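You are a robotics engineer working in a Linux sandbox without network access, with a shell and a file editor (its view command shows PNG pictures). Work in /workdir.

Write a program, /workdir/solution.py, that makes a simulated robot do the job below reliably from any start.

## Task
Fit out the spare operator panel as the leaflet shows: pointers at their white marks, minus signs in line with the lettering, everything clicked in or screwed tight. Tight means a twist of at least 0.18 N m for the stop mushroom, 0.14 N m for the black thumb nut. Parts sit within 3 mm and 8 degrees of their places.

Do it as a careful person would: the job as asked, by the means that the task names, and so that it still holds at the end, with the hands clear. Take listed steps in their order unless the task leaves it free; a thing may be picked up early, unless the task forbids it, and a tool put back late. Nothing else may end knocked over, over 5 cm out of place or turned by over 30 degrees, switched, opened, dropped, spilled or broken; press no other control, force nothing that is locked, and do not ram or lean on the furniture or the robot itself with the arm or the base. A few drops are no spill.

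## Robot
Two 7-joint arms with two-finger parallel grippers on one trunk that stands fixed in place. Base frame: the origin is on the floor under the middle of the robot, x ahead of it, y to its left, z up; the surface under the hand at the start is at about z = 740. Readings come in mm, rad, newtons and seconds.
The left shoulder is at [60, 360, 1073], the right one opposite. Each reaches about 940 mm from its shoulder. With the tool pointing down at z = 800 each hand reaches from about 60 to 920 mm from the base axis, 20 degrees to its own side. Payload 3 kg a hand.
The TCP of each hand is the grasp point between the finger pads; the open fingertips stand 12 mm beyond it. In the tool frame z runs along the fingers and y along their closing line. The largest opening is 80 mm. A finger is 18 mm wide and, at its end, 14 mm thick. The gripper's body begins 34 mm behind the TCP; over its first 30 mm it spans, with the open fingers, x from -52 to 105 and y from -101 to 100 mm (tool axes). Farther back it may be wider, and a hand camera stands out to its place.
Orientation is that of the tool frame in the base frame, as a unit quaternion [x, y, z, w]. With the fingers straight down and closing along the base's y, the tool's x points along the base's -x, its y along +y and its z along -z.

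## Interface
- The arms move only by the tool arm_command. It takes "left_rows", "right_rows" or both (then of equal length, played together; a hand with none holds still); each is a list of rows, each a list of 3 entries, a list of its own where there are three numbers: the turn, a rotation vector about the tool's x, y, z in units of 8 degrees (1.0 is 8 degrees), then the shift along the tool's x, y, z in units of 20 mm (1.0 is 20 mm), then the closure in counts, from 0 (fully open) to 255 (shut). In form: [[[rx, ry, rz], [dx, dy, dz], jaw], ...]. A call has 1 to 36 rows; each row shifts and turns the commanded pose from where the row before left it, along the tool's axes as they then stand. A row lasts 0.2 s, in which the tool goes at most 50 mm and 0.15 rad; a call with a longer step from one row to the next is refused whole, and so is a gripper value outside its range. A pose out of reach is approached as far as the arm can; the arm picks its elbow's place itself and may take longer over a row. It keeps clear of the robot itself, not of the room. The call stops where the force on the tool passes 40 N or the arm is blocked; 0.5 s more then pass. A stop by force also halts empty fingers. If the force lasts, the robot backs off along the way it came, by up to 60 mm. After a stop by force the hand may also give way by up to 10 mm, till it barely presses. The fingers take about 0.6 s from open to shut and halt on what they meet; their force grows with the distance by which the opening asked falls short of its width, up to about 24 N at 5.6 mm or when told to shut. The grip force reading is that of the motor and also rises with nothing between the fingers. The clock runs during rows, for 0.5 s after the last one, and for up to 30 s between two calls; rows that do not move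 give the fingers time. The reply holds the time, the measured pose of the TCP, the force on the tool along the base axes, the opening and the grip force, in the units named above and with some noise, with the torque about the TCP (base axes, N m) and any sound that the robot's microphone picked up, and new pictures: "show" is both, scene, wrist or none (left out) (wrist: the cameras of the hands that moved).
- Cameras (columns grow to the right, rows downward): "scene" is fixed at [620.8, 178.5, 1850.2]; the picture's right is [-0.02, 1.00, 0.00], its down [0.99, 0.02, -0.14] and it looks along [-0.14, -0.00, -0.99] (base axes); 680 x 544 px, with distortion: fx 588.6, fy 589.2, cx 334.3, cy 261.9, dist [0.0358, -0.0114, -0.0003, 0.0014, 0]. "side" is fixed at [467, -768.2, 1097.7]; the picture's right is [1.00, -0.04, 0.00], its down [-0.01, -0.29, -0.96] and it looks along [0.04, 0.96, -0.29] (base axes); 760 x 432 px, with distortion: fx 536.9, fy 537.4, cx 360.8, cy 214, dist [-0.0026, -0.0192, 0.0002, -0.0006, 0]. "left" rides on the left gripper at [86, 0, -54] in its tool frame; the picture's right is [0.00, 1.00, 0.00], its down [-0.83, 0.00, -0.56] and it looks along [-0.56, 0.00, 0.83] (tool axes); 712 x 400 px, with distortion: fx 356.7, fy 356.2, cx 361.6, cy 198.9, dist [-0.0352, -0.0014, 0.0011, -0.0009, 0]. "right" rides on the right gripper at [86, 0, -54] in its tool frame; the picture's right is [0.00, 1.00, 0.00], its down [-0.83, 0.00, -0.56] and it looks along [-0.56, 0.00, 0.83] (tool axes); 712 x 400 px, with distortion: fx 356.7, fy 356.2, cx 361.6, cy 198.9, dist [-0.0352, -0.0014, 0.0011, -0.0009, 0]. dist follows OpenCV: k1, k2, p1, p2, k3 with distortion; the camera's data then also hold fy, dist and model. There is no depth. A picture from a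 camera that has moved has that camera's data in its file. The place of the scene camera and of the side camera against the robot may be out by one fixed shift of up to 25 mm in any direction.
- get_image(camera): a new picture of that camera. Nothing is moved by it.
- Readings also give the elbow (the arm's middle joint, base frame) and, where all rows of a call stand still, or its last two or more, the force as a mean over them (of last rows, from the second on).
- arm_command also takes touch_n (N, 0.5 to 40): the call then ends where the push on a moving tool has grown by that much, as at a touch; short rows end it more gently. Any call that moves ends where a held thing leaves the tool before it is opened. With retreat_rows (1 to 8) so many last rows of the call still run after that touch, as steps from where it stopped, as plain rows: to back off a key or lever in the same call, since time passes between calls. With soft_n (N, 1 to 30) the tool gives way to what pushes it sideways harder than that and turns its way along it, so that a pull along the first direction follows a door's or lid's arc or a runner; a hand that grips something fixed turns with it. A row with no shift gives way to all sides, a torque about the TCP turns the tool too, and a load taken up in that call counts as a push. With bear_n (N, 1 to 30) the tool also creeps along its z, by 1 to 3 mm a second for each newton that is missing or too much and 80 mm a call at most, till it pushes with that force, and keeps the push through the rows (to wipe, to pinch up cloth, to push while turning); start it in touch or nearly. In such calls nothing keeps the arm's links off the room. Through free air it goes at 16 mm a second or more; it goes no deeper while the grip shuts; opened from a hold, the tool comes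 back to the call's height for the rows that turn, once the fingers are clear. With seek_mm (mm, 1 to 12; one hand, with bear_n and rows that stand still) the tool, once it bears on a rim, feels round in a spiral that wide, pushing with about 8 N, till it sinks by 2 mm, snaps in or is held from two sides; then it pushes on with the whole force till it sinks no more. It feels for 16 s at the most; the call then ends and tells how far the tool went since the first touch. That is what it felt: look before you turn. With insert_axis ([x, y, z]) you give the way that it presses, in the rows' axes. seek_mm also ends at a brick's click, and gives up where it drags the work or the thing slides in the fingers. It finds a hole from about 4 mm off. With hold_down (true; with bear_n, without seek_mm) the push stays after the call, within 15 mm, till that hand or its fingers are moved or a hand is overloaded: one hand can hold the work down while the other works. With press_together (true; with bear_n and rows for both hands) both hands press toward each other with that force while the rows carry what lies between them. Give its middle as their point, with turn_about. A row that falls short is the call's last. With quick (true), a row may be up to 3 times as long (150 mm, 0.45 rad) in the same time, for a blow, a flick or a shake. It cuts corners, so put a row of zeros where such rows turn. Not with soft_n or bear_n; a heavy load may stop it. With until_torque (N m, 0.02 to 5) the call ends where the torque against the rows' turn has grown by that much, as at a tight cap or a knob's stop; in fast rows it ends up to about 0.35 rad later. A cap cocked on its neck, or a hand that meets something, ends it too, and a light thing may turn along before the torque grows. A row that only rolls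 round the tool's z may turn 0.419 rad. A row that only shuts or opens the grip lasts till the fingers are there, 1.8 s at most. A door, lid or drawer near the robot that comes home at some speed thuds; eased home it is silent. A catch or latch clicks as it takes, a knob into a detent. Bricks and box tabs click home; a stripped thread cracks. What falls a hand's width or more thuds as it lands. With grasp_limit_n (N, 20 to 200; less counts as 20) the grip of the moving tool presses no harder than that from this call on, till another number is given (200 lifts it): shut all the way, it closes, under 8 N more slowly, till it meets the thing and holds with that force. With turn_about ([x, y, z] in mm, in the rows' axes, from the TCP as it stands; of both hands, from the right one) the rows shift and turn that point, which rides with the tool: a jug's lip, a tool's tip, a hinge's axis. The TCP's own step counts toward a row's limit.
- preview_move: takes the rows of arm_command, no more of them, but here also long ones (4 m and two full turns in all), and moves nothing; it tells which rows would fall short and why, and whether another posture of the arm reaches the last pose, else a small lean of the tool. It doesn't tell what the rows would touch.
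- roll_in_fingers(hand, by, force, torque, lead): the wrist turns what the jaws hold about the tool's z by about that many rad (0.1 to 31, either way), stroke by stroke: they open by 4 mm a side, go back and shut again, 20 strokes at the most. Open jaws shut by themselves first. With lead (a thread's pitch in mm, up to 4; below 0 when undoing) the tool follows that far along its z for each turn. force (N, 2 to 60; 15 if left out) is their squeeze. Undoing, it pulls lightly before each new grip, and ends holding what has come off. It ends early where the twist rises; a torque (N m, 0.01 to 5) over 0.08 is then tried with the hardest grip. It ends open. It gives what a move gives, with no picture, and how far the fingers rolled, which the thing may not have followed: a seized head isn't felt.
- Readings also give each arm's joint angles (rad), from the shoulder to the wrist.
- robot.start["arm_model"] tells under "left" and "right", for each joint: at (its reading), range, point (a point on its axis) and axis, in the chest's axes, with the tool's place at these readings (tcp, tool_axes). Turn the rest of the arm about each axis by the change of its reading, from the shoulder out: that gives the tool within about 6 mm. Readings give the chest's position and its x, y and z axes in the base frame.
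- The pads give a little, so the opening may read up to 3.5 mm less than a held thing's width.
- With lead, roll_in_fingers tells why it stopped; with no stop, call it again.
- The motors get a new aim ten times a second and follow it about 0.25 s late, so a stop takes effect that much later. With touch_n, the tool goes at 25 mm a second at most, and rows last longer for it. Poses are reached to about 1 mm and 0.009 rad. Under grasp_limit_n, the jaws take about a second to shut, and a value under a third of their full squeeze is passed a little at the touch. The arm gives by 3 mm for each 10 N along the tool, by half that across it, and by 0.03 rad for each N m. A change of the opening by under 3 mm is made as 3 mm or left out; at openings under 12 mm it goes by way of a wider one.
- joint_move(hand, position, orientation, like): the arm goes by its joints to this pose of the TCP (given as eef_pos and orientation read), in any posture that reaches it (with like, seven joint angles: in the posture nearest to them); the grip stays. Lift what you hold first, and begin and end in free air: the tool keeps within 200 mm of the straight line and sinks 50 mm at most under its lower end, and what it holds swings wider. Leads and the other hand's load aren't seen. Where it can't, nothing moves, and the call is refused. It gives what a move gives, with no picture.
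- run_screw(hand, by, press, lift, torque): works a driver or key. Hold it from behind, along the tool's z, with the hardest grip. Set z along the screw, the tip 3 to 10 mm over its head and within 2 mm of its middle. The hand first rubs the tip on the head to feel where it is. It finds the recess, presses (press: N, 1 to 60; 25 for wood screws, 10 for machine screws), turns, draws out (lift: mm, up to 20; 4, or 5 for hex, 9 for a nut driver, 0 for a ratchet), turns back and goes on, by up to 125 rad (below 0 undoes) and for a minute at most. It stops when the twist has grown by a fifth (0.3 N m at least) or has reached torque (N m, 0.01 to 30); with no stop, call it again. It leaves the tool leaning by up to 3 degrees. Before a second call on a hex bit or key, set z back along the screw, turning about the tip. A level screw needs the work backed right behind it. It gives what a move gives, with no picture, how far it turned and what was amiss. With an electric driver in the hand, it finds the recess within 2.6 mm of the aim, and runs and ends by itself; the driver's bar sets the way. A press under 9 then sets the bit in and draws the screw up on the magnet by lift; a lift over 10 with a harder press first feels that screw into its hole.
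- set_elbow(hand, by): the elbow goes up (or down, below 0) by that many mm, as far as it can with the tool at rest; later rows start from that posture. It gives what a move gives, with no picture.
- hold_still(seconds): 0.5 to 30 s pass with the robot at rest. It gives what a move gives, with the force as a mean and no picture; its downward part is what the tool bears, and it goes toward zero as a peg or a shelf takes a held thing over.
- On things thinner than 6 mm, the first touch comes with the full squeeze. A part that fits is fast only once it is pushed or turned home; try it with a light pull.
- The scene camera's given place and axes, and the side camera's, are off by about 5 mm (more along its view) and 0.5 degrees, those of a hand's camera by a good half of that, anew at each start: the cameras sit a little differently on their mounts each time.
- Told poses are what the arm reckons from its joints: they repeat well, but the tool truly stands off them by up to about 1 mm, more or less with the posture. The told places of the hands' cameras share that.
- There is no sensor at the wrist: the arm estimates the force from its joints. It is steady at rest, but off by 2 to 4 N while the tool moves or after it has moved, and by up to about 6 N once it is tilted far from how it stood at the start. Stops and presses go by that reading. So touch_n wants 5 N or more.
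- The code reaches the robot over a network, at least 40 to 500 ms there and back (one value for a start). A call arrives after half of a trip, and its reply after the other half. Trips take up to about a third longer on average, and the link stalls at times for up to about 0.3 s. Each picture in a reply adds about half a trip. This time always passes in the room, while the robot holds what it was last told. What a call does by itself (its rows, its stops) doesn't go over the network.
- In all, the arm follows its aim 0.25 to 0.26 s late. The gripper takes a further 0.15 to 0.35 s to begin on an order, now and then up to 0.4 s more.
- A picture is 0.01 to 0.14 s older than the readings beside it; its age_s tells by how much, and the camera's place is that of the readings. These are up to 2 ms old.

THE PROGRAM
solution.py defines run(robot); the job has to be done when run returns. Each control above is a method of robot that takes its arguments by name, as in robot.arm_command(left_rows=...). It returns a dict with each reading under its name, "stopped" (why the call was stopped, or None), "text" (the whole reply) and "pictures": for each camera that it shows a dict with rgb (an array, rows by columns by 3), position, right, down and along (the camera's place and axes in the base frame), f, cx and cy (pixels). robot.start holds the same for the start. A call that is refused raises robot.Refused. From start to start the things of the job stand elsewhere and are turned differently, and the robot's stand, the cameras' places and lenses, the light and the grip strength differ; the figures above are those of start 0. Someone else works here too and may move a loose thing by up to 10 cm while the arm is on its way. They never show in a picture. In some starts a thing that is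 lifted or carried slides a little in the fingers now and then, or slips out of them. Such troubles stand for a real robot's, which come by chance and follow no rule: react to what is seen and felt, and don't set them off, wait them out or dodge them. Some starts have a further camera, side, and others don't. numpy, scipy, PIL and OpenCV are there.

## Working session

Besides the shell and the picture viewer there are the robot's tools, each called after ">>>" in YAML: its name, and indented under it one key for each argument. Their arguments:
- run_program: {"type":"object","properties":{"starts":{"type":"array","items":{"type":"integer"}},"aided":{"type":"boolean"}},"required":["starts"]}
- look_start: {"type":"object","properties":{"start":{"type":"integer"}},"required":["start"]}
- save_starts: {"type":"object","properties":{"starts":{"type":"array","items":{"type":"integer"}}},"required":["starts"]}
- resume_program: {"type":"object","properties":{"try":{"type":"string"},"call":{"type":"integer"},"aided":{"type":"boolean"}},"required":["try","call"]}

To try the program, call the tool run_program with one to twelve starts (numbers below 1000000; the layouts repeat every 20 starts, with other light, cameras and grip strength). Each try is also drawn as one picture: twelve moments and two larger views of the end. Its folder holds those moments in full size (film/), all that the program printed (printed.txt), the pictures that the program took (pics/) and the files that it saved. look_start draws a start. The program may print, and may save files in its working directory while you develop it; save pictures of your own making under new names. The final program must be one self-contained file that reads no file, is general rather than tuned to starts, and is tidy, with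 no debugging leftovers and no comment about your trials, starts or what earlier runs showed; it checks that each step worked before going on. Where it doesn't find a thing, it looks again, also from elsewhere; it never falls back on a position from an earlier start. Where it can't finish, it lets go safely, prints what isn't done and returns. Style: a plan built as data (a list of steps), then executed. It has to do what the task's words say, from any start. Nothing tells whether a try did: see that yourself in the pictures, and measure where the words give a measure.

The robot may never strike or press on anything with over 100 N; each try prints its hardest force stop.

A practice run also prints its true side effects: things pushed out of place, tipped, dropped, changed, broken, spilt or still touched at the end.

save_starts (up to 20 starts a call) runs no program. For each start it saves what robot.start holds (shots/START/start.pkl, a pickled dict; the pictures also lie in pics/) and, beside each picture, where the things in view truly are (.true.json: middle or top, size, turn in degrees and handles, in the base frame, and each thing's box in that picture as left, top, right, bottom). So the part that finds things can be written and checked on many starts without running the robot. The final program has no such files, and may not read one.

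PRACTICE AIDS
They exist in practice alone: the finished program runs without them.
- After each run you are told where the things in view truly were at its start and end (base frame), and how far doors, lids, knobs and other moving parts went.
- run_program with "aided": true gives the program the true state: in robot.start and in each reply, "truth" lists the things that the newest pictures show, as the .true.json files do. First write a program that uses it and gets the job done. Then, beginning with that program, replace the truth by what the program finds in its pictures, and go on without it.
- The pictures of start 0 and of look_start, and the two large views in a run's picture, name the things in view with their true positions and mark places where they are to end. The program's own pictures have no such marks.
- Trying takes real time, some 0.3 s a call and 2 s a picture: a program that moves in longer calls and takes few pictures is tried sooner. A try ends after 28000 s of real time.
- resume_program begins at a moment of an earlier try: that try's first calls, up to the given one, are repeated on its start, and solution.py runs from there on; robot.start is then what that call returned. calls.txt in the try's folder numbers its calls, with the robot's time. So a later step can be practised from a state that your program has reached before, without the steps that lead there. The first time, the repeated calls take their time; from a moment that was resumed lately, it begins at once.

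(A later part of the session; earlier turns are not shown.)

>>> run_program:
  starts: [300,301,302,303,304,305,306,307,308,309]

```text
start 300: the program ran to its end; ended at 1544 s after 816 calls; force stops 0; side effects: none; picture: runs/044_start300/film.png
truly, at the start (base frame, mm): stop collar middle [592.0, 542.0, 745.0], turned 73.0 degrees; scale ring middle [664.0, -142.0, 744.0], turned 110.0 degrees; hand feed wheel middle [689.0, -233.0, 748.0], turned -121.0 degrees; green lamp lens middle [783.0, 421.0, 751.0], turned 11.0 degrees; orange lamp lens middle [399.0, 171.0, 751.0], turned -114.0 degrees; red lamp lens middle [698.0, 218.0, 751.0], turned -86.0 degrees; green push button middle [622.0, 435.0, 753.0], turned -144.0 degrees; red push button middle [426.0, 296.0, 753.0], turned -118.0 degrees; white push button middle [737.0, 350.0, 753.0], turned 147.0 degrees; blue push button middle [427.0, 96.0, 753.0], turned 86.0 degrees; pointer knob middle [312.0, 411.0, 749.0], turned 0.0 degrees; pointer knob middle [532.0, 394.0, 749.0], turned -77.0 degrees; pointer knob middle [486.0, -191.0, 749.0], turned 162.0 degrees; white plus keycap middle [797.0, -164.0, 750.0], turned -85.0 degrees; yellow minus keycap middle [420.0, -51.0, 750.0], turned -161.0 degrees; yellow minus keycap middle [712.0, -2.0, 750.0], turned 47.0 degrees
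truly, at the end (base frame, mm): stop collar middle [622.0, 226.0, 791.0], turned 88.0 degrees; scale ring middle [525.0, -12.0, 790.0], turned 66.0 degrees; hand feed wheel middle [525.0, -12.0, 804.0], turned -121.0 degrees; green lamp lens middle [633.0, 162.0, 790.0], turned 89.0 degrees; orange lamp lens middle [633.0, 122.0, 790.0], turned 105.0 degrees; red lamp lens middle [633.0, 82.0, 790.0], turned 130.0 degrees; green push button middle [520.0, 235.0, 788.0], turned -144.0 degrees; red push button middle [520.0, 187.0, 788.0], turned -179.0 degrees; white push button middle [520.0, 139.0, 788.0], turned 147.0 degrees; blue push button middle [520.0, 91.0, 788.0], turned 87.0 degrees; pointer knob middle [579.0, 62.0, 798.0], turned -89.0 degrees; pointer knob middle [579.0, 166.0, 798.0], turned -90.0 degrees; pointer knob middle [579.0, 114.0, 798.0], turned -91.0 degrees; white plus keycap middle [617.0, -42.0, 788.0], turned -90.0 degrees; yellow minus keycap middle [587.0, -12.0, 788.0], turned -90.0 degrees; yellow minus keycap middle [617.0, 18.0, 788.0], turned 90.0 degrees
The panel is fitted out.

start 301: the program ran to its end; ended at 1713 s after 848 calls; force stops 0; side effects: none; picture: runs/044_start301/film.png
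truly, at the start (base frame, mm): stop collar middle [677.0, 309.0, 745.0], turned -150.0 degrees; scale ring middle [779.0, -223.0, 744.0], turned 7.0 degrees; hand feed wheel middle [793.0, 4.0, 748.0], turned -61.0 degrees; green lamp lens middle [792.0, 271.0, 751.0], turned -115.0 degrees; orange lamp lens middle [462.0, 397.0, 751.0], turned 118.0 degrees; red lamp lens middle [477.0, 6.0, 751.0], turned 156.0 degrees; green push button middle [441.0, 278.0, 753.0], turned 97.0 degrees; red push button middle [785.0, 341.0, 753.0], turned 108.0 degrees; white push button middle [780.0, 160.0, 753.0], turned 164.0 degrees; blue push button middle [615.0, 231.0, 753.0], turned -61.0 degrees; pointer knob middle [609.0, 432.0, 749.0], turned -123.0 degrees; pointer knob middle [499.0, 128.0, 749.0], turned 144.0 degrees; pointer knob middle [593.0, -209.0, 749.0], turned 151.0 degrees; white plus keycap middle [650.0, -343.0, 750.0], turned -20.0 degrees; yellow minus keycap middle [682.0, -431.0, 750.0], turned -161.0 degrees; yellow minus keycap middle [765.0, -302.0, 750.0], turned -62.0 degrees
truly, at the end (base frame, mm): stop collar middle [673.0, 126.0, 791.0], turned -135.0 degrees; scale ring middle [575.0, -112.0, 790.0], turned 22.0 degrees; hand feed wheel middle [575.0, -112.0, 804.0], turned -91.0 degrees; green lamp lens middle [683.0, 62.0, 790.0], turned 154.0 degrees; orange lamp lens middle [683.0, 22.0, 790.0], turned 73.0 degrees; red lamp lens middle [683.0, -18.0, 790.0], turned -30.0 degrees; green push button middle [570.0, 135.0, 788.0], turned 97.0 degrees; red push button middle [570.0, 87.0, 788.0], turned 19.0 degrees; white push button middle [570.0, 39.0, 788.0], turned 150.0 degrees; blue push button middle [570.0, -9.0, 788.0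], turned -76.0 degrees; pointer knob middle [629.0, -38.0, 798.0], turned -90.0 degrees; pointer knob middle [629.0, 66.0, 798.0], turned -90.0 degrees; pointer knob middle [629.0, 14.0, 798.0], turned -91.0 degrees; white plus keycap middle [697.0, -112.0, 788.0], turned 0.0 degrees; yellow minus keycap middle [637.0, -112.0, 788.0], turned -90.0 degrees; yellow minus keycap middle [667.0, -82.0, 788.0], turned -90.0 degrees
Trying again: the hand didn't get down to its place.
Trying again: the red button isn't where it was.
The panel is fitted out.

start 302: the program ran to its end; ended at 1579 s after 843 calls; force stops 0; side effects: none; picture: runs/044_start302/film.png
truly, at the start (base frame, mm): stop collar middle [566.0, 413.0, 745.0], turned 174.0 degrees; scale ring middle [623.0, -178.0, 744.0], turned -178.0 degrees; hand feed wheel middle [585.0, -291.0, 748.0], turned 43.0 degrees; green lamp lens middle [494.0, 205.0, 751.0], turned -97.0 degrees; orange lamp lens middle [782.0, -14.0, 751.0], turned 4.0 degrees; red lamp lens middle [740.0, 280.0, 751.0], turned 127.0 degrees; green push button middle [546.0, 499.0, 753.0], turned -111.0 degrees; red push button middle [461.0, 8.0, 753.0], turned 70.0 degrees; white push button middle [664.0, 359.0, 753.0], turned -104.0 degrees; blue push button middle [773.0, 163.0, 753.0], turned -36.0 degrees; pointer knob middle [853.0, 381.0, 749.0], turned 92.0 degrees; pointer knob middle [501.0, 422.0, 749.0], turned -37.0 degrees; pointer knob middle [488.0, -106.0, 749.0], turned -173.0 degrees; white plus keycap middle [650.0, -432.0, 750.0], turned -50.0 degrees; yellow minus keycap middle [763.0, -163.0, 750.0], turned 116.0 degrees; yellow minus keycap middle [696.0, -337.0, 750.0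], turned -156.0 degrees
truly, at the end (base frame, mm): stop collar middle [673.0, 175.0, 791.0], turned -171.0 degrees; scale ring middle [575.0, -62.0, 790.0], turned -147.0 degrees; hand feed wheel middle [575.0, -62.0, 804.0], turned 44.0 degrees; green lamp lens middle [683.0, 112.0, 790.0], turned 95.0 degrees; orange lamp lens middle [683.0, 72.0, 790.0], turned 107.0 degrees; red lamp lens middle [683.0, 32.0, 790.0], turned 92.0 degrees; green push button middle [570.0, 185.0, 788.0], turned -111.0 degrees; red push button middle [570.0, 137.0, 788.0], turned 70.0 degrees; white push button middle [570.0, 89.0, 788.0], turned -104.0 degrees; blue push button middle [570.0, 41.0, 788.0], turned -20.0 degrees; pointer knob middle [629.0, 12.0, 798.0], turned -90.0 degrees; pointer knob middle [629.0, 64.0, 798.0], turned -89.0 degrees; pointer knob middle [629.0, 116.0, 798.0], turned -91.0 degrees; white plus keycap middle [667.0, -92.0, 788.0], turned 0.0 degrees; yellow minus keycap middle [667.0, -32.0, 788.0], turned 90.0 degrees; yellow minus keycap middle [637.0, -62.0, 788.0], turned -91.0 degrees
The panel is fitted out.

start 303: the program ran to its end; ended at 1504 s after 762 calls; force stops 0; side effects: none; picture: runs/044_start303/film.png
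truly, at the start (base frame, mm): stop collar middle [381.0, 309.0, 745.0], turned -91.0 degrees; scale ring middle [449.0, -5.0, 744.0], turned 129.0 degrees; hand feed wheel middle [759.0, -206.0, 748.0], turned -9.0 degrees; green lamp lens middle [587.0, 473.0, 751.0], turned -163.0 degrees; orange lamp lens middle [654.0, 346.0, 751.0], turned 21.0 degrees; red lamp lens middle [469.0, 362.0, 751.0], turned 18.0 degrees; green push button middle [403.0, 142.0, 753.0], turned 85.0 degrees; red push button middle [696.0, 462.0, 753.0], turned 167.0 degrees; white push button middle [479.0, 160.0, 753.0], turned 60.0 degrees; blue push button middle [587.0, 345.0, 753.0], turned 37.0 degrees; pointer knob middle [750.0, 183.0, 749.0], turned -165.0 degrees; pointer knob middle [677.0, 286.0, 749.0], turned 81.0 degrees; pointer knob middle [756.0, -87.0, 749.0], turned -175.0 degrees; white plus keycap middle [618.0, -215.0, 750.0], turned -90.0 degrees; yellow minus keycap middle [473.0, -140.0, 750.0], turned -115.0 degrees; yellow minus keycap middle [669.0, -230.0, 750.0], turned -175.0 degrees
truly, at the end (base frame, mm): stop collar middle [673.0, 175.0, 791.0], turned -80.0 degrees; scale ring middle [575.0, -62.0, 790.0], turned 128.0 degrees; hand feed wheel middle [575.0, -62.0, 804.0], turned -11.0 degrees; green lamp lens middle [683.0, 112.0, 790.0], turned 126.0 degrees; orange lamp lens middle [683.0, 72.0, 790.0], turned 89.0 degrees; red lamp lens middle [683.0, 32.0, 790.0], turned 95.0 degrees; green push button middle [570.0, 185.0, 788.0], turned 84.0 degrees; red push button middle [570.0, 137.0, 788.0], turned 166.0 degrees; white push button middle [570.0, 89.0, 788.0], turned 90.0 degrees; blue push button middle [570.0, 41.0, 788.0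], turned 37.0 degrees; pointer knob middle [629.0, 64.0, 798.0], turned -91.0 degrees; pointer knob middle [629.0, 116.0, 798.0], turned -89.0 degrees; pointer knob middle [629.0, 12.0, 798.0], turned -90.0 degrees; white plus keycap middle [667.0, -92.0, 788.0], turned 1.0 degrees; yellow minus keycap middle [637.0, -62.0, 788.0], turned -91.0 degrees; yellow minus keycap middle [667.0, -32.0, 788.0], turned 90.0 degrees
The panel is fitted out.

start 304: the program ran to its end; ended at 1501 s after 782 calls; force stops 0; side effects: none; picture: runs/044_start304/film.png
truly, at the start (base frame, mm): stop collar middle [717.0, -85.0, 745.0], turned 12.0 degrees; scale ring middle [707.0, -229.0, 744.0], turned 163.0 degrees; hand feed wheel middle [573.0, -390.0, 748.0], turned 166.0 degrees; green lamp lens middle [705.0, 377.0, 751.0], turned 73.0 degrees; orange lamp lens middle [489.0, 212.0, 751.0], turned 2.0 degrees; red lamp lens middle [538.0, 216.0, 751.0], turned 1.0 degrees; green push button middle [431.0, -24.0, 753.0], turned 45.0 degrees; red push button middle [446.0, 56.0, 753.0], turned 171.0 degrees; white push button middle [622.0, 182.0, 753.0], turned 9.0 degrees; blue push button middle [373.0, 307.0, 753.0], turned -57.0 degrees; pointer knob middle [552.0, 432.0, 749.0], turned -59.0 degrees; pointer knob middle [396.0, 233.0, 749.0], turned 145.0 degrees; pointer knob middle [541.0, -317.0, 749.0], turned -10.0 degrees; white plus keycap middle [310.0, -246.0, 750.0], turned 9.0 degrees; yellow minus keycap middle [637.0, -285.0, 750.0], turned 169.0 degrees; yellow minus keycap middle [438.0, -80.0, 750.0], turned 179.0 degrees
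truly, at the end (base frame, mm): stop collar middle [623.0, 76.0, 791.0], turned 41.0 degrees; scale ring middle [525.0, -162.0, 790.0], turned 178.0 degrees; hand feed wheel middle [525.0, -162.0, 804.0], turned 166.0 degrees; green lamp lens middle [633.0, 12.0, 790.0], turned 100.0 degrees; orange lamp lens middle [633.0, -28.0, 790.0], turned -156.0 degrees; red lamp lens middle [633.0, -68.0, 790.0], turned 102.0 degrees; green push button middle [520.0, 85.0, 788.0], turned 45.0 degrees; red push button middle [520.0, 37.0, 788.0], turned 126.0 degrees; white push button middle [520.0, -11.0, 788.0], turned 9.0 degrees; blue push button middle [520.0, -59.0, 788.0], turned -57.0 degrees; pointer knob middle [579.0, -88.0, 798.0], turned -90.0 degrees; pointer knob middle [579.0, 16.0, 798.0], turned -90.0 degrees; pointer knob middle [579.0, -36.0, 798.0], turned -90.0 degrees; white plus keycap middle [617.0, -192.0, 788.0], turned 0.0 degrees; yellow minus keycap middle [617.0, -132.0, 788.0], turned 90.0 degrees; yellow minus keycap middle [587.0, -162.0, 788.0], turned -91.0 degrees
The panel is fitted out.

start 305: the program ran to its end; ended at 1516 s after 764 calls; force stops 0; side effects: none; picture: runs/044_start305/film.png
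truly, at the start (base frame, mm): stop collar middle [751.0, 47.0, 745.0], turned 21.0 degrees; scale ring middle [740.0, -330.0, 744.0], turned -163.0 degrees; hand feed wheel middle [494.0, -337.0, 748.0], turned 17.0 degrees; green lamp lens middle [374.0, 115.0, 751.0], turned -99.0 degrees; orange lamp lens middle [650.0, 123.0, 751.0], turned 35.0 degrees; red lamp lens middle [592.0, 269.0, 751.0], turned -97.0 degrees; green push button middle [480.0, 208.0, 753.0], turned 123.0 degrees; red push button middle [403.0, -69.0, 753.0], turned -152.0 degrees; white push button middle [756.0, 235.0, 753.0], turned 108.0 degrees; blue push button middle [588.0, 135.0, 753.0], turned 171.0 degrees; pointer knob middle [691.0, 326.0, 749.0], turned -136.0 degrees; pointer knob middle [437.0, 90.0, 749.0], turned 134.0 degrees; pointer knob middle [565.0, -412.0, 749.0], turned -70.0 degrees; white plus keycap middle [656.0, -325.0, 750.0], turned -110.0 degrees; yellow minus keycap middle [751.0, -109.0, 750.0], turned 25.0 degrees; yellow minus keycap middle [631.0, -399.0, 750.0], turned 114.0 degrees
truly, at the end (base frame, mm): stop collar middle [622.0, 26.0, 791.0], turned 37.0 degrees; scale ring middle [525.0, -212.0, 790.0], turned -162.0 degrees; hand feed wheel middle [525.0, -211.0, 804.0], turned 48.0 degrees; green lamp lens middle [633.0, -38.0, 790.0], turned 134.0 degrees; orange lamp lens middle [633.0, -78.0, 790.0], turned -141.0 degrees; red lamp lens middle [633.0, -118.0, 790.0], turned -113.0 degrees; green push button middle [520.0, 35.0, 788.0], turned 124.0 degrees; red push button middle [520.0, -13.0, 788.0], turned -137.0 degrees; white push button middle [520.0, -61.0, 788.0], turned 78.0 degrees; blue push button middle [520.0,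 -109.0, 788.0], turned 170.0 degrees; pointer knob middle [579.0, -138.0, 798.0], turned -91.0 degrees; pointer knob middle [579.0, -34.0, 798.0], turned -90.0 degrees; pointer knob middle [579.0, -86.0, 798.0], turned -90.0 degrees; white plus keycap middle [647.0, -212.0, 788.0], turned -91.0 degrees; yellow minus keycap middle [617.0, -182.0, 788.0], turned 90.0 degrees; yellow minus keycap middle [587.0, -212.0, 788.0], turned 89.0 degrees
The panel is fitted out.

start 306: the program ran to its end; ended at 2007 s after 914 calls; force stops 0; side effects: none; picture: runs/044_start306/film.png
truly, at the start (base frame, mm): stop collar middle [804.0, 263.0, 745.0], turned 170.0 degrees; scale ring middle [816.0, -424.0, 744.0], turned 29.0 degrees; hand feed wheel middle [495.0, -322.0, 748.0], turned 65.0 degrees; green lamp lens middle [770.0, -12.0, 751.0], turned 45.0 degrees; orange lamp lens middle [757.0, 146.0, 751.0], turned 165.0 degrees; red lamp lens middle [772.0, 84.0, 751.0], turned 14.0 degrees; green push button middle [396.0, 39.0, 753.0], turned 118.0 degrees; red push button middle [750.0, 328.0, 753.0], turned 6.0 degrees; white push button middle [548.0, 384.0, 753.0], turned -117.0 degrees; blue push button middle [721.0, 246.0, 753.0], turned 30.0 degrees; pointer knob middle [533.0, 215.0, 749.0], turned -102.0 degrees; pointer knob middle [688.0, 313.0, 749.0], turned 27.0 degrees; pointer knob middle [464.0, -207.0, 749.0], turned -118.0 degrees; white plus keycap middle [570.0, -329.0, 750.0], turned 46.0 degrees; yellow minus keycap middle [712.0, -320.0, 750.0], turned 63.0 degrees; yellow minus keycap middle [516.0, -494.0, 750.0], turned 66.0 degrees
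truly, at the end (base frame, mm): stop collar middle [672.0, 76.0, 791.0], turned -175.0 degrees; scale ring middle [575.0, -162.0, 790.0], turned 14.0 degrees; hand feed wheel middle [575.0, -162.0, 804.0], turned 65.0 degrees; green lamp lens middle [683.0, 12.0, 790.0], turned -44.0 degrees; orange lamp lens middle [683.0, -28.0, 790.0], turned 89.0 degrees; red lamp lens middle [683.0, -68.0, 790.0], turned 101.0 degrees; green push button middle [570.0, 85.0, 788.0], turned 118.0 degrees; red push button middle [570.0, 37.0, 788.0], turned 6.0 degrees; white push button middle [570.0, -11.0, 788.0], turned -117.0 degrees; blue push button middle [570.0, -59.0, 788.0], turned 30.0 degrees; pointer knob middle [629.0, 16.0, 798.0], turned -90.0 degrees; pointer knob middle [629.0, -88.0, 798.0], turned -89.0 degrees; pointer knob middle [629.0, -36.0, 798.0], turned -90.0 degrees; white plus keycap middle [667.0, -192.0, 788.0], turned 90.0 degrees; yellow minus keycap middle [667.0, -132.0, 788.0], turned 91.0 degrees; yellow minus keycap middle [637.0, -162.0, 788.0], turned 90.0 degrees
Trying again: the part slipped out of the fingers.
Trying again: the stop mushroom isn't where it was.
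The panel is fitted out.

start 307: the program ran to its end; ended at 1715 s after 822 calls; force stops 0; side effects: none; picture: runs/044_start307/film.png
truly, at the start (base frame, mm): stop collar middle [728.0, 90.0, 745.0], turned -30.0 degrees; scale ring middle [352.0, -52.0, 744.0], turned 148.0 degrees; hand feed wheel middle [563.0, -206.0, 748.0], turned -139.0 degrees; green lamp lens middle [670.0, 378.0, 751.0], turned 8.0 degrees; orange lamp lens middle [518.0, 378.0, 751.0], turned -65.0 degrees; red lamp lens middle [682.0, 216.0, 751.0], turned 82.0 degrees; green push button middle [395.0, 134.0, 753.0], turned -107.0 degrees; red push button middle [453.0, 50.0, 753.0], turned -117.0 degrees; white push button middle [717.0, 398.0, 753.0], turned 36.0 degrees; blue push button middle [571.0, 430.0, 753.0], turned 159.0 degrees; pointer knob middle [639.0, 278.0, 749.0], turned 62.0 degrees; pointer knob middle [412.0, 372.0, 749.0], turned 107.0 degrees; pointer knob middle [780.0, -232.0, 749.0], turned -122.0 degrees; white plus keycap middle [438.0, -220.0, 750.0], turned 169.0 degrees; yellow minus keycap middle [427.0, -8.0, 750.0], turned 69.0 degrees; yellow minus keycap middle [765.0, -286.0, 750.0], turned 122.0 degrees
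truly, at the end (base frame, mm): stop collar middle [622.0, 176.0, 791.0], turned 0.0 degrees; scale ring middle [525.0, -62.0, 790.0], turned 148.0 degrees; hand feed wheel middle [525.0, -62.0, 804.0], turned 177.0 degrees; green lamp lens middle [633.0, 112.0, 790.0], turned 93.0 degrees; orange lamp lens middle [633.0, 72.0, 790.0], turned 99.0 degrees; red lamp lens middle [633.0, 32.0, 790.0], turned 122.0 degrees; green push button middle [520.0, 185.0, 788.0], turned -108.0 degrees; red push button middle [520.0, 137.0, 788.0], turned -162.0 degrees; white push button middle [520.0, 89.0, 788.0], turned 36.0 degrees; blue push button middle [520.0, 41.0, 788.0], turned 144.0 degrees; pointer knob middle [579.0, 116.0, 798.0], turned -90.0 degrees; pointer knob middle [579.0, 64.0, 798.0], turned -87.0 degrees; pointer knob middle [579.0, 12.0, 798.0], turned -90.0 degrees; white plus keycap middle [647.0, -62.0, 788.0], turned 180.0 degrees; yellow minus keycap middle [617.0, -32.0, 788.0], turned 89.0 degrees; yellow minus keycap middle [587.0, -62.0, 788.0], turned 90.0 degrees
Trying again: the part slipped out of the fingers.
The panel is fitted out.

start 308: the program ran to its end; ended at 1667 s after 769 calls; force stops 0; side effects: none; picture: runs/044_start308/film.png
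truly, at the start (base frame, mm): stop collar middle [736.0, -7.0, 745.0], turned 152.0 degrees; scale ring middle [609.0, -303.0, 744.0], turned -16.0 degrees; hand feed wheel middle [651.0, -379.0, 748.0], turned -174.0 degrees; green lamp lens middle [586.0, 305.0, 751.0], turned -19.0 degrees; orange lamp lens middle [365.0, 42.0, 751.0], turned 26.0 degrees; red lamp lens middle [535.0, 239.0, 751.0], turned 172.0 degrees; green push button middle [342.0, 117.0, 753.0], turned -61.0 degrees; red push button middle [687.0, 240.0, 753.0], turned -110.0 degrees; white push button middle [721.0, 394.0, 753.0], turned 67.0 degrees; blue push button middle [770.0, 313.0, 753.0], turned -103.0 degrees; pointer knob middle [442.0, 181.0, 749.0], turned 31.0 degrees; pointer knob middle [412.0, 52.0, 749.0], turned 37.0 degrees; pointer knob middle [452.0, -329.0, 749.0], turned -48.0 degrees; white plus keycap middle [719.0, -230.0, 750.0], turned -161.0 degrees; yellow minus keycap middle [552.0, -211.0, 750.0], turned -67.0 degrees; yellow minus keycap middle [429.0, -280.0, 750.0], turned 140.0 degrees
truly, at the end (base frame, mm): stop collar middle [622.0, 126.0, 791.0], turned 137.0 degrees; scale ring middle [525.0, -112.0, 790.0], turned -16.0 degrees; hand feed wheel middle [525.0, -111.0, 804.0], turned -174.0 degrees; green lamp lens middle [633.0, 62.0, 790.0], turned 93.0 degrees; orange lamp lens middle [633.0, 22.0, 790.0], turned 114.0 degrees; red lamp lens middle [633.0, -18.0, 790.0], turned 100.0 degrees; green push button middle [520.0, 135.0, 788.0], turned -46.0 degrees; red push button middle [520.0, 87.0, 788.0], turned -95.0 degrees; white push button middle [520.0, 39.0, 788.0], turned 71.0 degrees; blue push button middle [520.0, -9.0,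 788.0], turned -148.0 degrees; pointer knob middle [579.0, 66.0, 798.0], turned -90.0 degrees; pointer knob middle [579.0, 14.0, 798.0], turned -92.0 degrees; pointer knob middle [579.0, -38.0, 798.0], turned -89.0 degrees; white plus keycap middle [647.0, -112.0, 788.0], turned -180.0 degrees; yellow minus keycap middle [617.0, -82.0, 788.0], turned -90.0 degrees; yellow minus keycap middle [587.0, -112.0, 788.0], turned 90.0 degrees
The panel is fitted out.

start 309: the program ran to its end; ended at 1760 s after 947 calls; force stops 0; side effects: none; picture: runs/044_start309/film.png
truly, at the start (base frame, mm): stop collar middle [600.0, 226.0, 745.0], turned 30.0 degrees; scale ring middle [543.0, -255.0, 744.0], turned 111.0 degrees; hand feed wheel middle [704.0, -102.0, 748.0], turned -171.0 degrees; green lamp lens middle [707.0, 148.0, 751.0], turned -150.0 degrees; orange lamp lens middle [740.0, 91.0, 751.0], turned -59.0 degrees; red lamp lens middle [413.0, 219.0, 751.0], turned 90.0 degrees; green push button middle [501.0, 221.0, 753.0], turned -135.0 degrees; red push button middle [444.0, 412.0, 753.0], turned 88.0 degrees; white push button middle [683.0, 229.0, 753.0], turned 72.0 degrees; blue push button middle [736.0, 327.0, 753.0], turned 44.0 degrees; pointer knob middle [710.0, 45.0, 749.0], turned 20.0 degrees; pointer knob middle [391.0, 98.0, 749.0], turned 156.0 degrees; pointer knob middle [479.0, -342.0, 749.0], turned 106.0 degrees; white plus keycap middle [751.0, -332.0, 750.0], turned -2.0 degrees; yellow minus keycap middle [624.0, -274.0, 750.0], turned 14.0 degrees; yellow minus keycap middle [443.0, -35.0, 750.0], turned -140.0 degrees
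truly, at the end (base frame, mm): stop collar middle [624.0, 126.0, 791.0], turned 15.0 degrees; scale ring middle [525.0, -112.0, 790.0], turned 126.0 degrees; hand feed wheel middle [525.0, -112.0, 804.0], turned -171.0 degrees; green lamp lens middle [633.0, 62.0, 790.0], turned 146.0 degrees; orange lamp lens middle [633.0, 22.0, 790.0], turned 83.0 degrees; red lamp lens middle [633.0, -18.0, 790.0], turned 128.0 degrees; green push button middle [520.0, 135.0, 788.0], turned -135.0 degrees; red push button middle [520.0, 87.0, 788.0], turned -143.0 degrees; white push button middle [520.0, 39.0, 788.0], turned 71.0 degrees; blue push button middle [520.0, -9.0, 788.0], turned 28.0 degrees; pointer knob middle [579.0, 14.0, 798.0], turned -90.0 degrees; pointer knob middle [579.0, 66.0, 798.0], turned -89.0 degrees; pointer knob middle [579.0, -38.0, 798.0], turned -89.0 degrees; white plus keycap middle [647.0, -112.0, 788.0], turned -1.0 degrees; yellow minus keycap middle [587.0, -112.0, 788.0], turned 91.0 degrees; yellow minus keycap middle [617.0, -82.0, 788.0], turned -91.0 degrees
Trying again: the part slipped out of the fingers.
The panel is fitted out.
```

```bash
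cd /workdir; ls runs | tail -15; ls runs/044_start300; ls runs/044_start300/film; diff solution.py dev/final_a.py && echo same; cat dev/mont.py
```

```text
043_start219
043_start284
043_start290
043_start294
043_start298
044_start300
044_start301
044_start302
044_start303
044_start304
044_start305
044_start306
044_start307
044_start308
044_start309
calls.txt
film
film.png
pics
printed.txt
solution.py
00_0s.png
01_40s.png
02_94s.png
03_152s.png
04_215s.png
05_349s.png
06_497s.png
07_770s.png
08_901s.png
09_1057s.png
10_1365s.png
11_1544s.png
same
import sys
from PIL import Image
# usage: mont.py out cols scale files...
out,cols,sc=sys.argv[1],int(sys.argv[2]),float(sys.argv[3])
ims=[Image.open(f).convert('RGB') for f in sys.argv[4:]]
ims=[m.rotate(180) if '_left' in f or '_right' in f else m for m,f in zip(ims,sys.argv[4:])]
w=int(max(m.width for m in ims)*sc);h=int(max(m.height for m in ims)*sc)
W=Image.new('RGB',(w*cols,h*((len(ims)+cols-1)//cols)))
for i,m in enumerate(ims): W.paste(m.resize((int(m.width*sc),int(m.height*sc)),Image.LANCZOS),(w*(i%cols),h*(i//cols)))
W.save(out)
```

View /workdir/runs/044_start300/film.png

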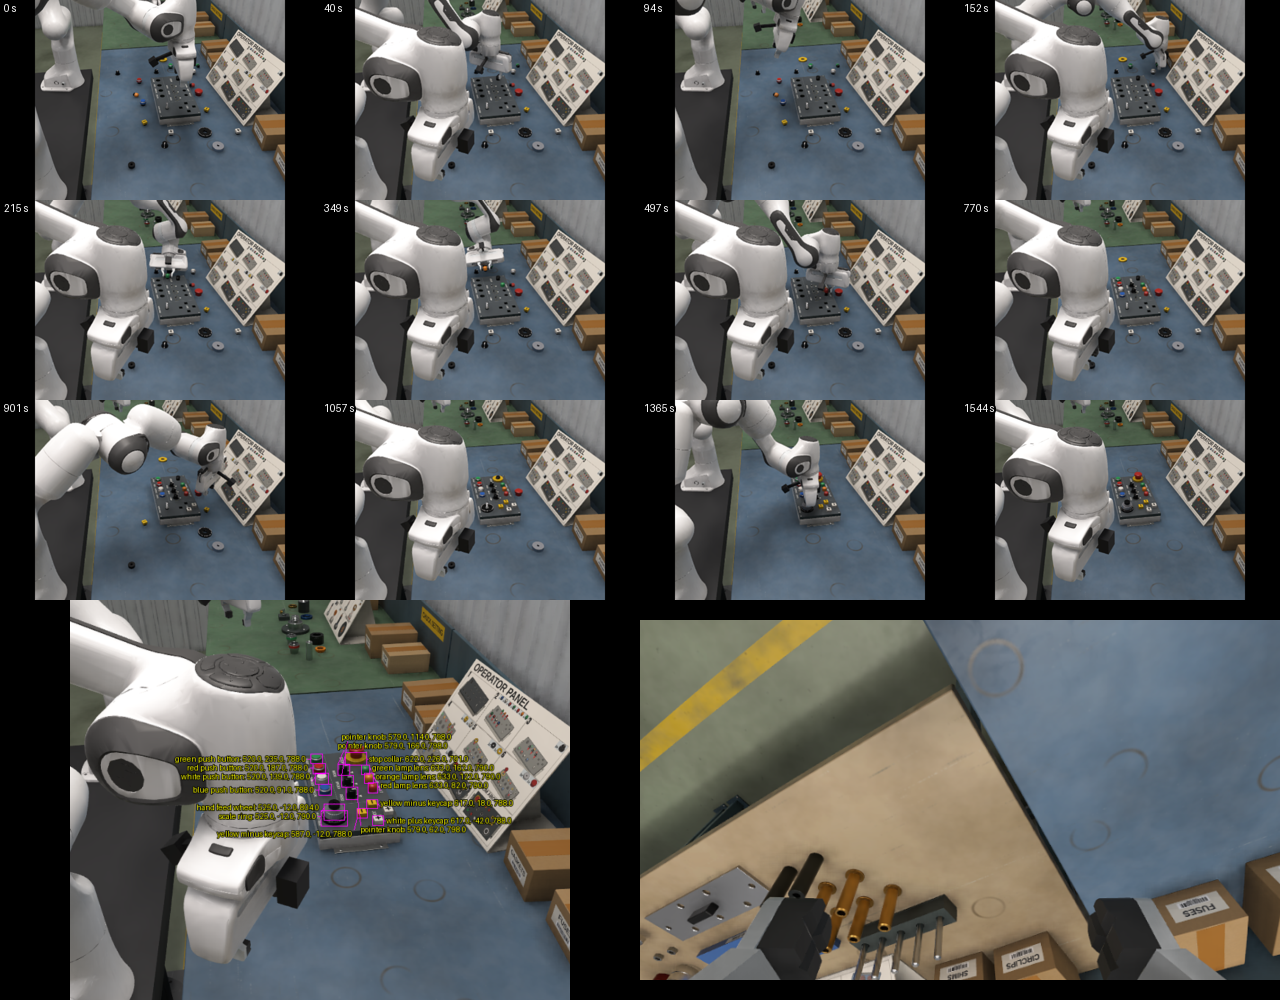

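```bash
cd /workdir; python3 -c "
from PIL import Image
print(Image.open('runs/044_start300/film.png').size, Image.open('runs/044_start300/film/11_1544s.png').size)"; for i in 300 301 302 303 304 305 306 307 308 309; do echo == $i; cat runs/044_start$i/printed.txt; ls runs/044_start$i/pics | tail -3; done
```

```text
(1280, 1000) (640, 400)
== 300
The panel is fitted out.
873_left.png
875_left.json
875_left.png
== 301
Trying again: the hand didn't get down to its place.
Trying again: the red button isn't where it was.
The panel is fitted out.
907_left.png
909_left.json
909_left.png
== 302
The panel is fitted out.
903_left.png
905_left.json
905_left.png
== 303
The panel is fitted out.
822_left.png
824_left.json
824_left.png
== 304
The panel is fitted out.
840_left.png
842_left.json
842_left.png
== 305
The panel is fitted out.
822_right.png
824_right.json
824_right.png
== 306
Trying again: the part slipped out of the fingers.
Trying again: the stop mushroom isn't where it was.
The panel is fitted out.
975_left.png
977_left.json
977_left.png
== 307
Trying again: the part slipped out of the fingers.
The panel is fitted out.
882_left.png
885_left.json
885_left.png
== 308
The panel is fitted out.
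831_left.png
833_left.json
833_left.png
== 309
Trying again: the part slipped out of the fingers.
The panel is fitted out.
997_right.png
999_right.json
999_right.png
```

```bash
cd /workdir; ls runs/044_start300/pics/*.png | sort -V | tail -12; tail -30 runs/044_start300/calls.txt | cut -c1-200
```

```text
runs/044_start300/pics/817_right.png
runs/044_start300/pics/852_right.png
runs/044_start300/pics/854_right.png
runs/044_start300/pics/856_right.png
runs/044_start300/pics/860_left.png
runs/044_start300/pics/862_left.png
runs/044_start300/pics/864_left.png
runs/044_start300/pics/866_left.png
runs/044_start300/pics/869_left.png
runs/044_start300/pics/871_left.png
runs/044_start300/pics/873_left.png
runs/044_start300/pics/875_left.png
787 1499.3 s roll_in_fingers
788 1500.2 s arm_command
789 1501.2 s arm_command
790 1502.2 s arm_command
791 1516.8 s roll_in_fingers
792 1517.5 s arm_command
793 1517.6 s get_image
794 1520.0 s arm_command
795 1520.0 s get_image
796 1521.8 s arm_command
797 1521.8 s get_image
798 1525.8 s arm_command
799 1528.8 s arm_command
800 1529.8 s arm_command
801 1529.8 s get_image
802 1531.2 s arm_command
803 1531.2 s get_image
804 1532.7 s arm_command
805 1532.7 s get_image
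806 1534.8 s arm_command
807 1534.8 s get_image
808 1536.9 s arm_command
809 1537.0 s get_image
810 1539.2 s arm_command
811 1539.2 s get_image
812 1540.6 s arm_command
813 1540.6 s get_image
814 1542.0 s arm_command
815 1542.0 s get_image
816 1544.5 s arm_command
```

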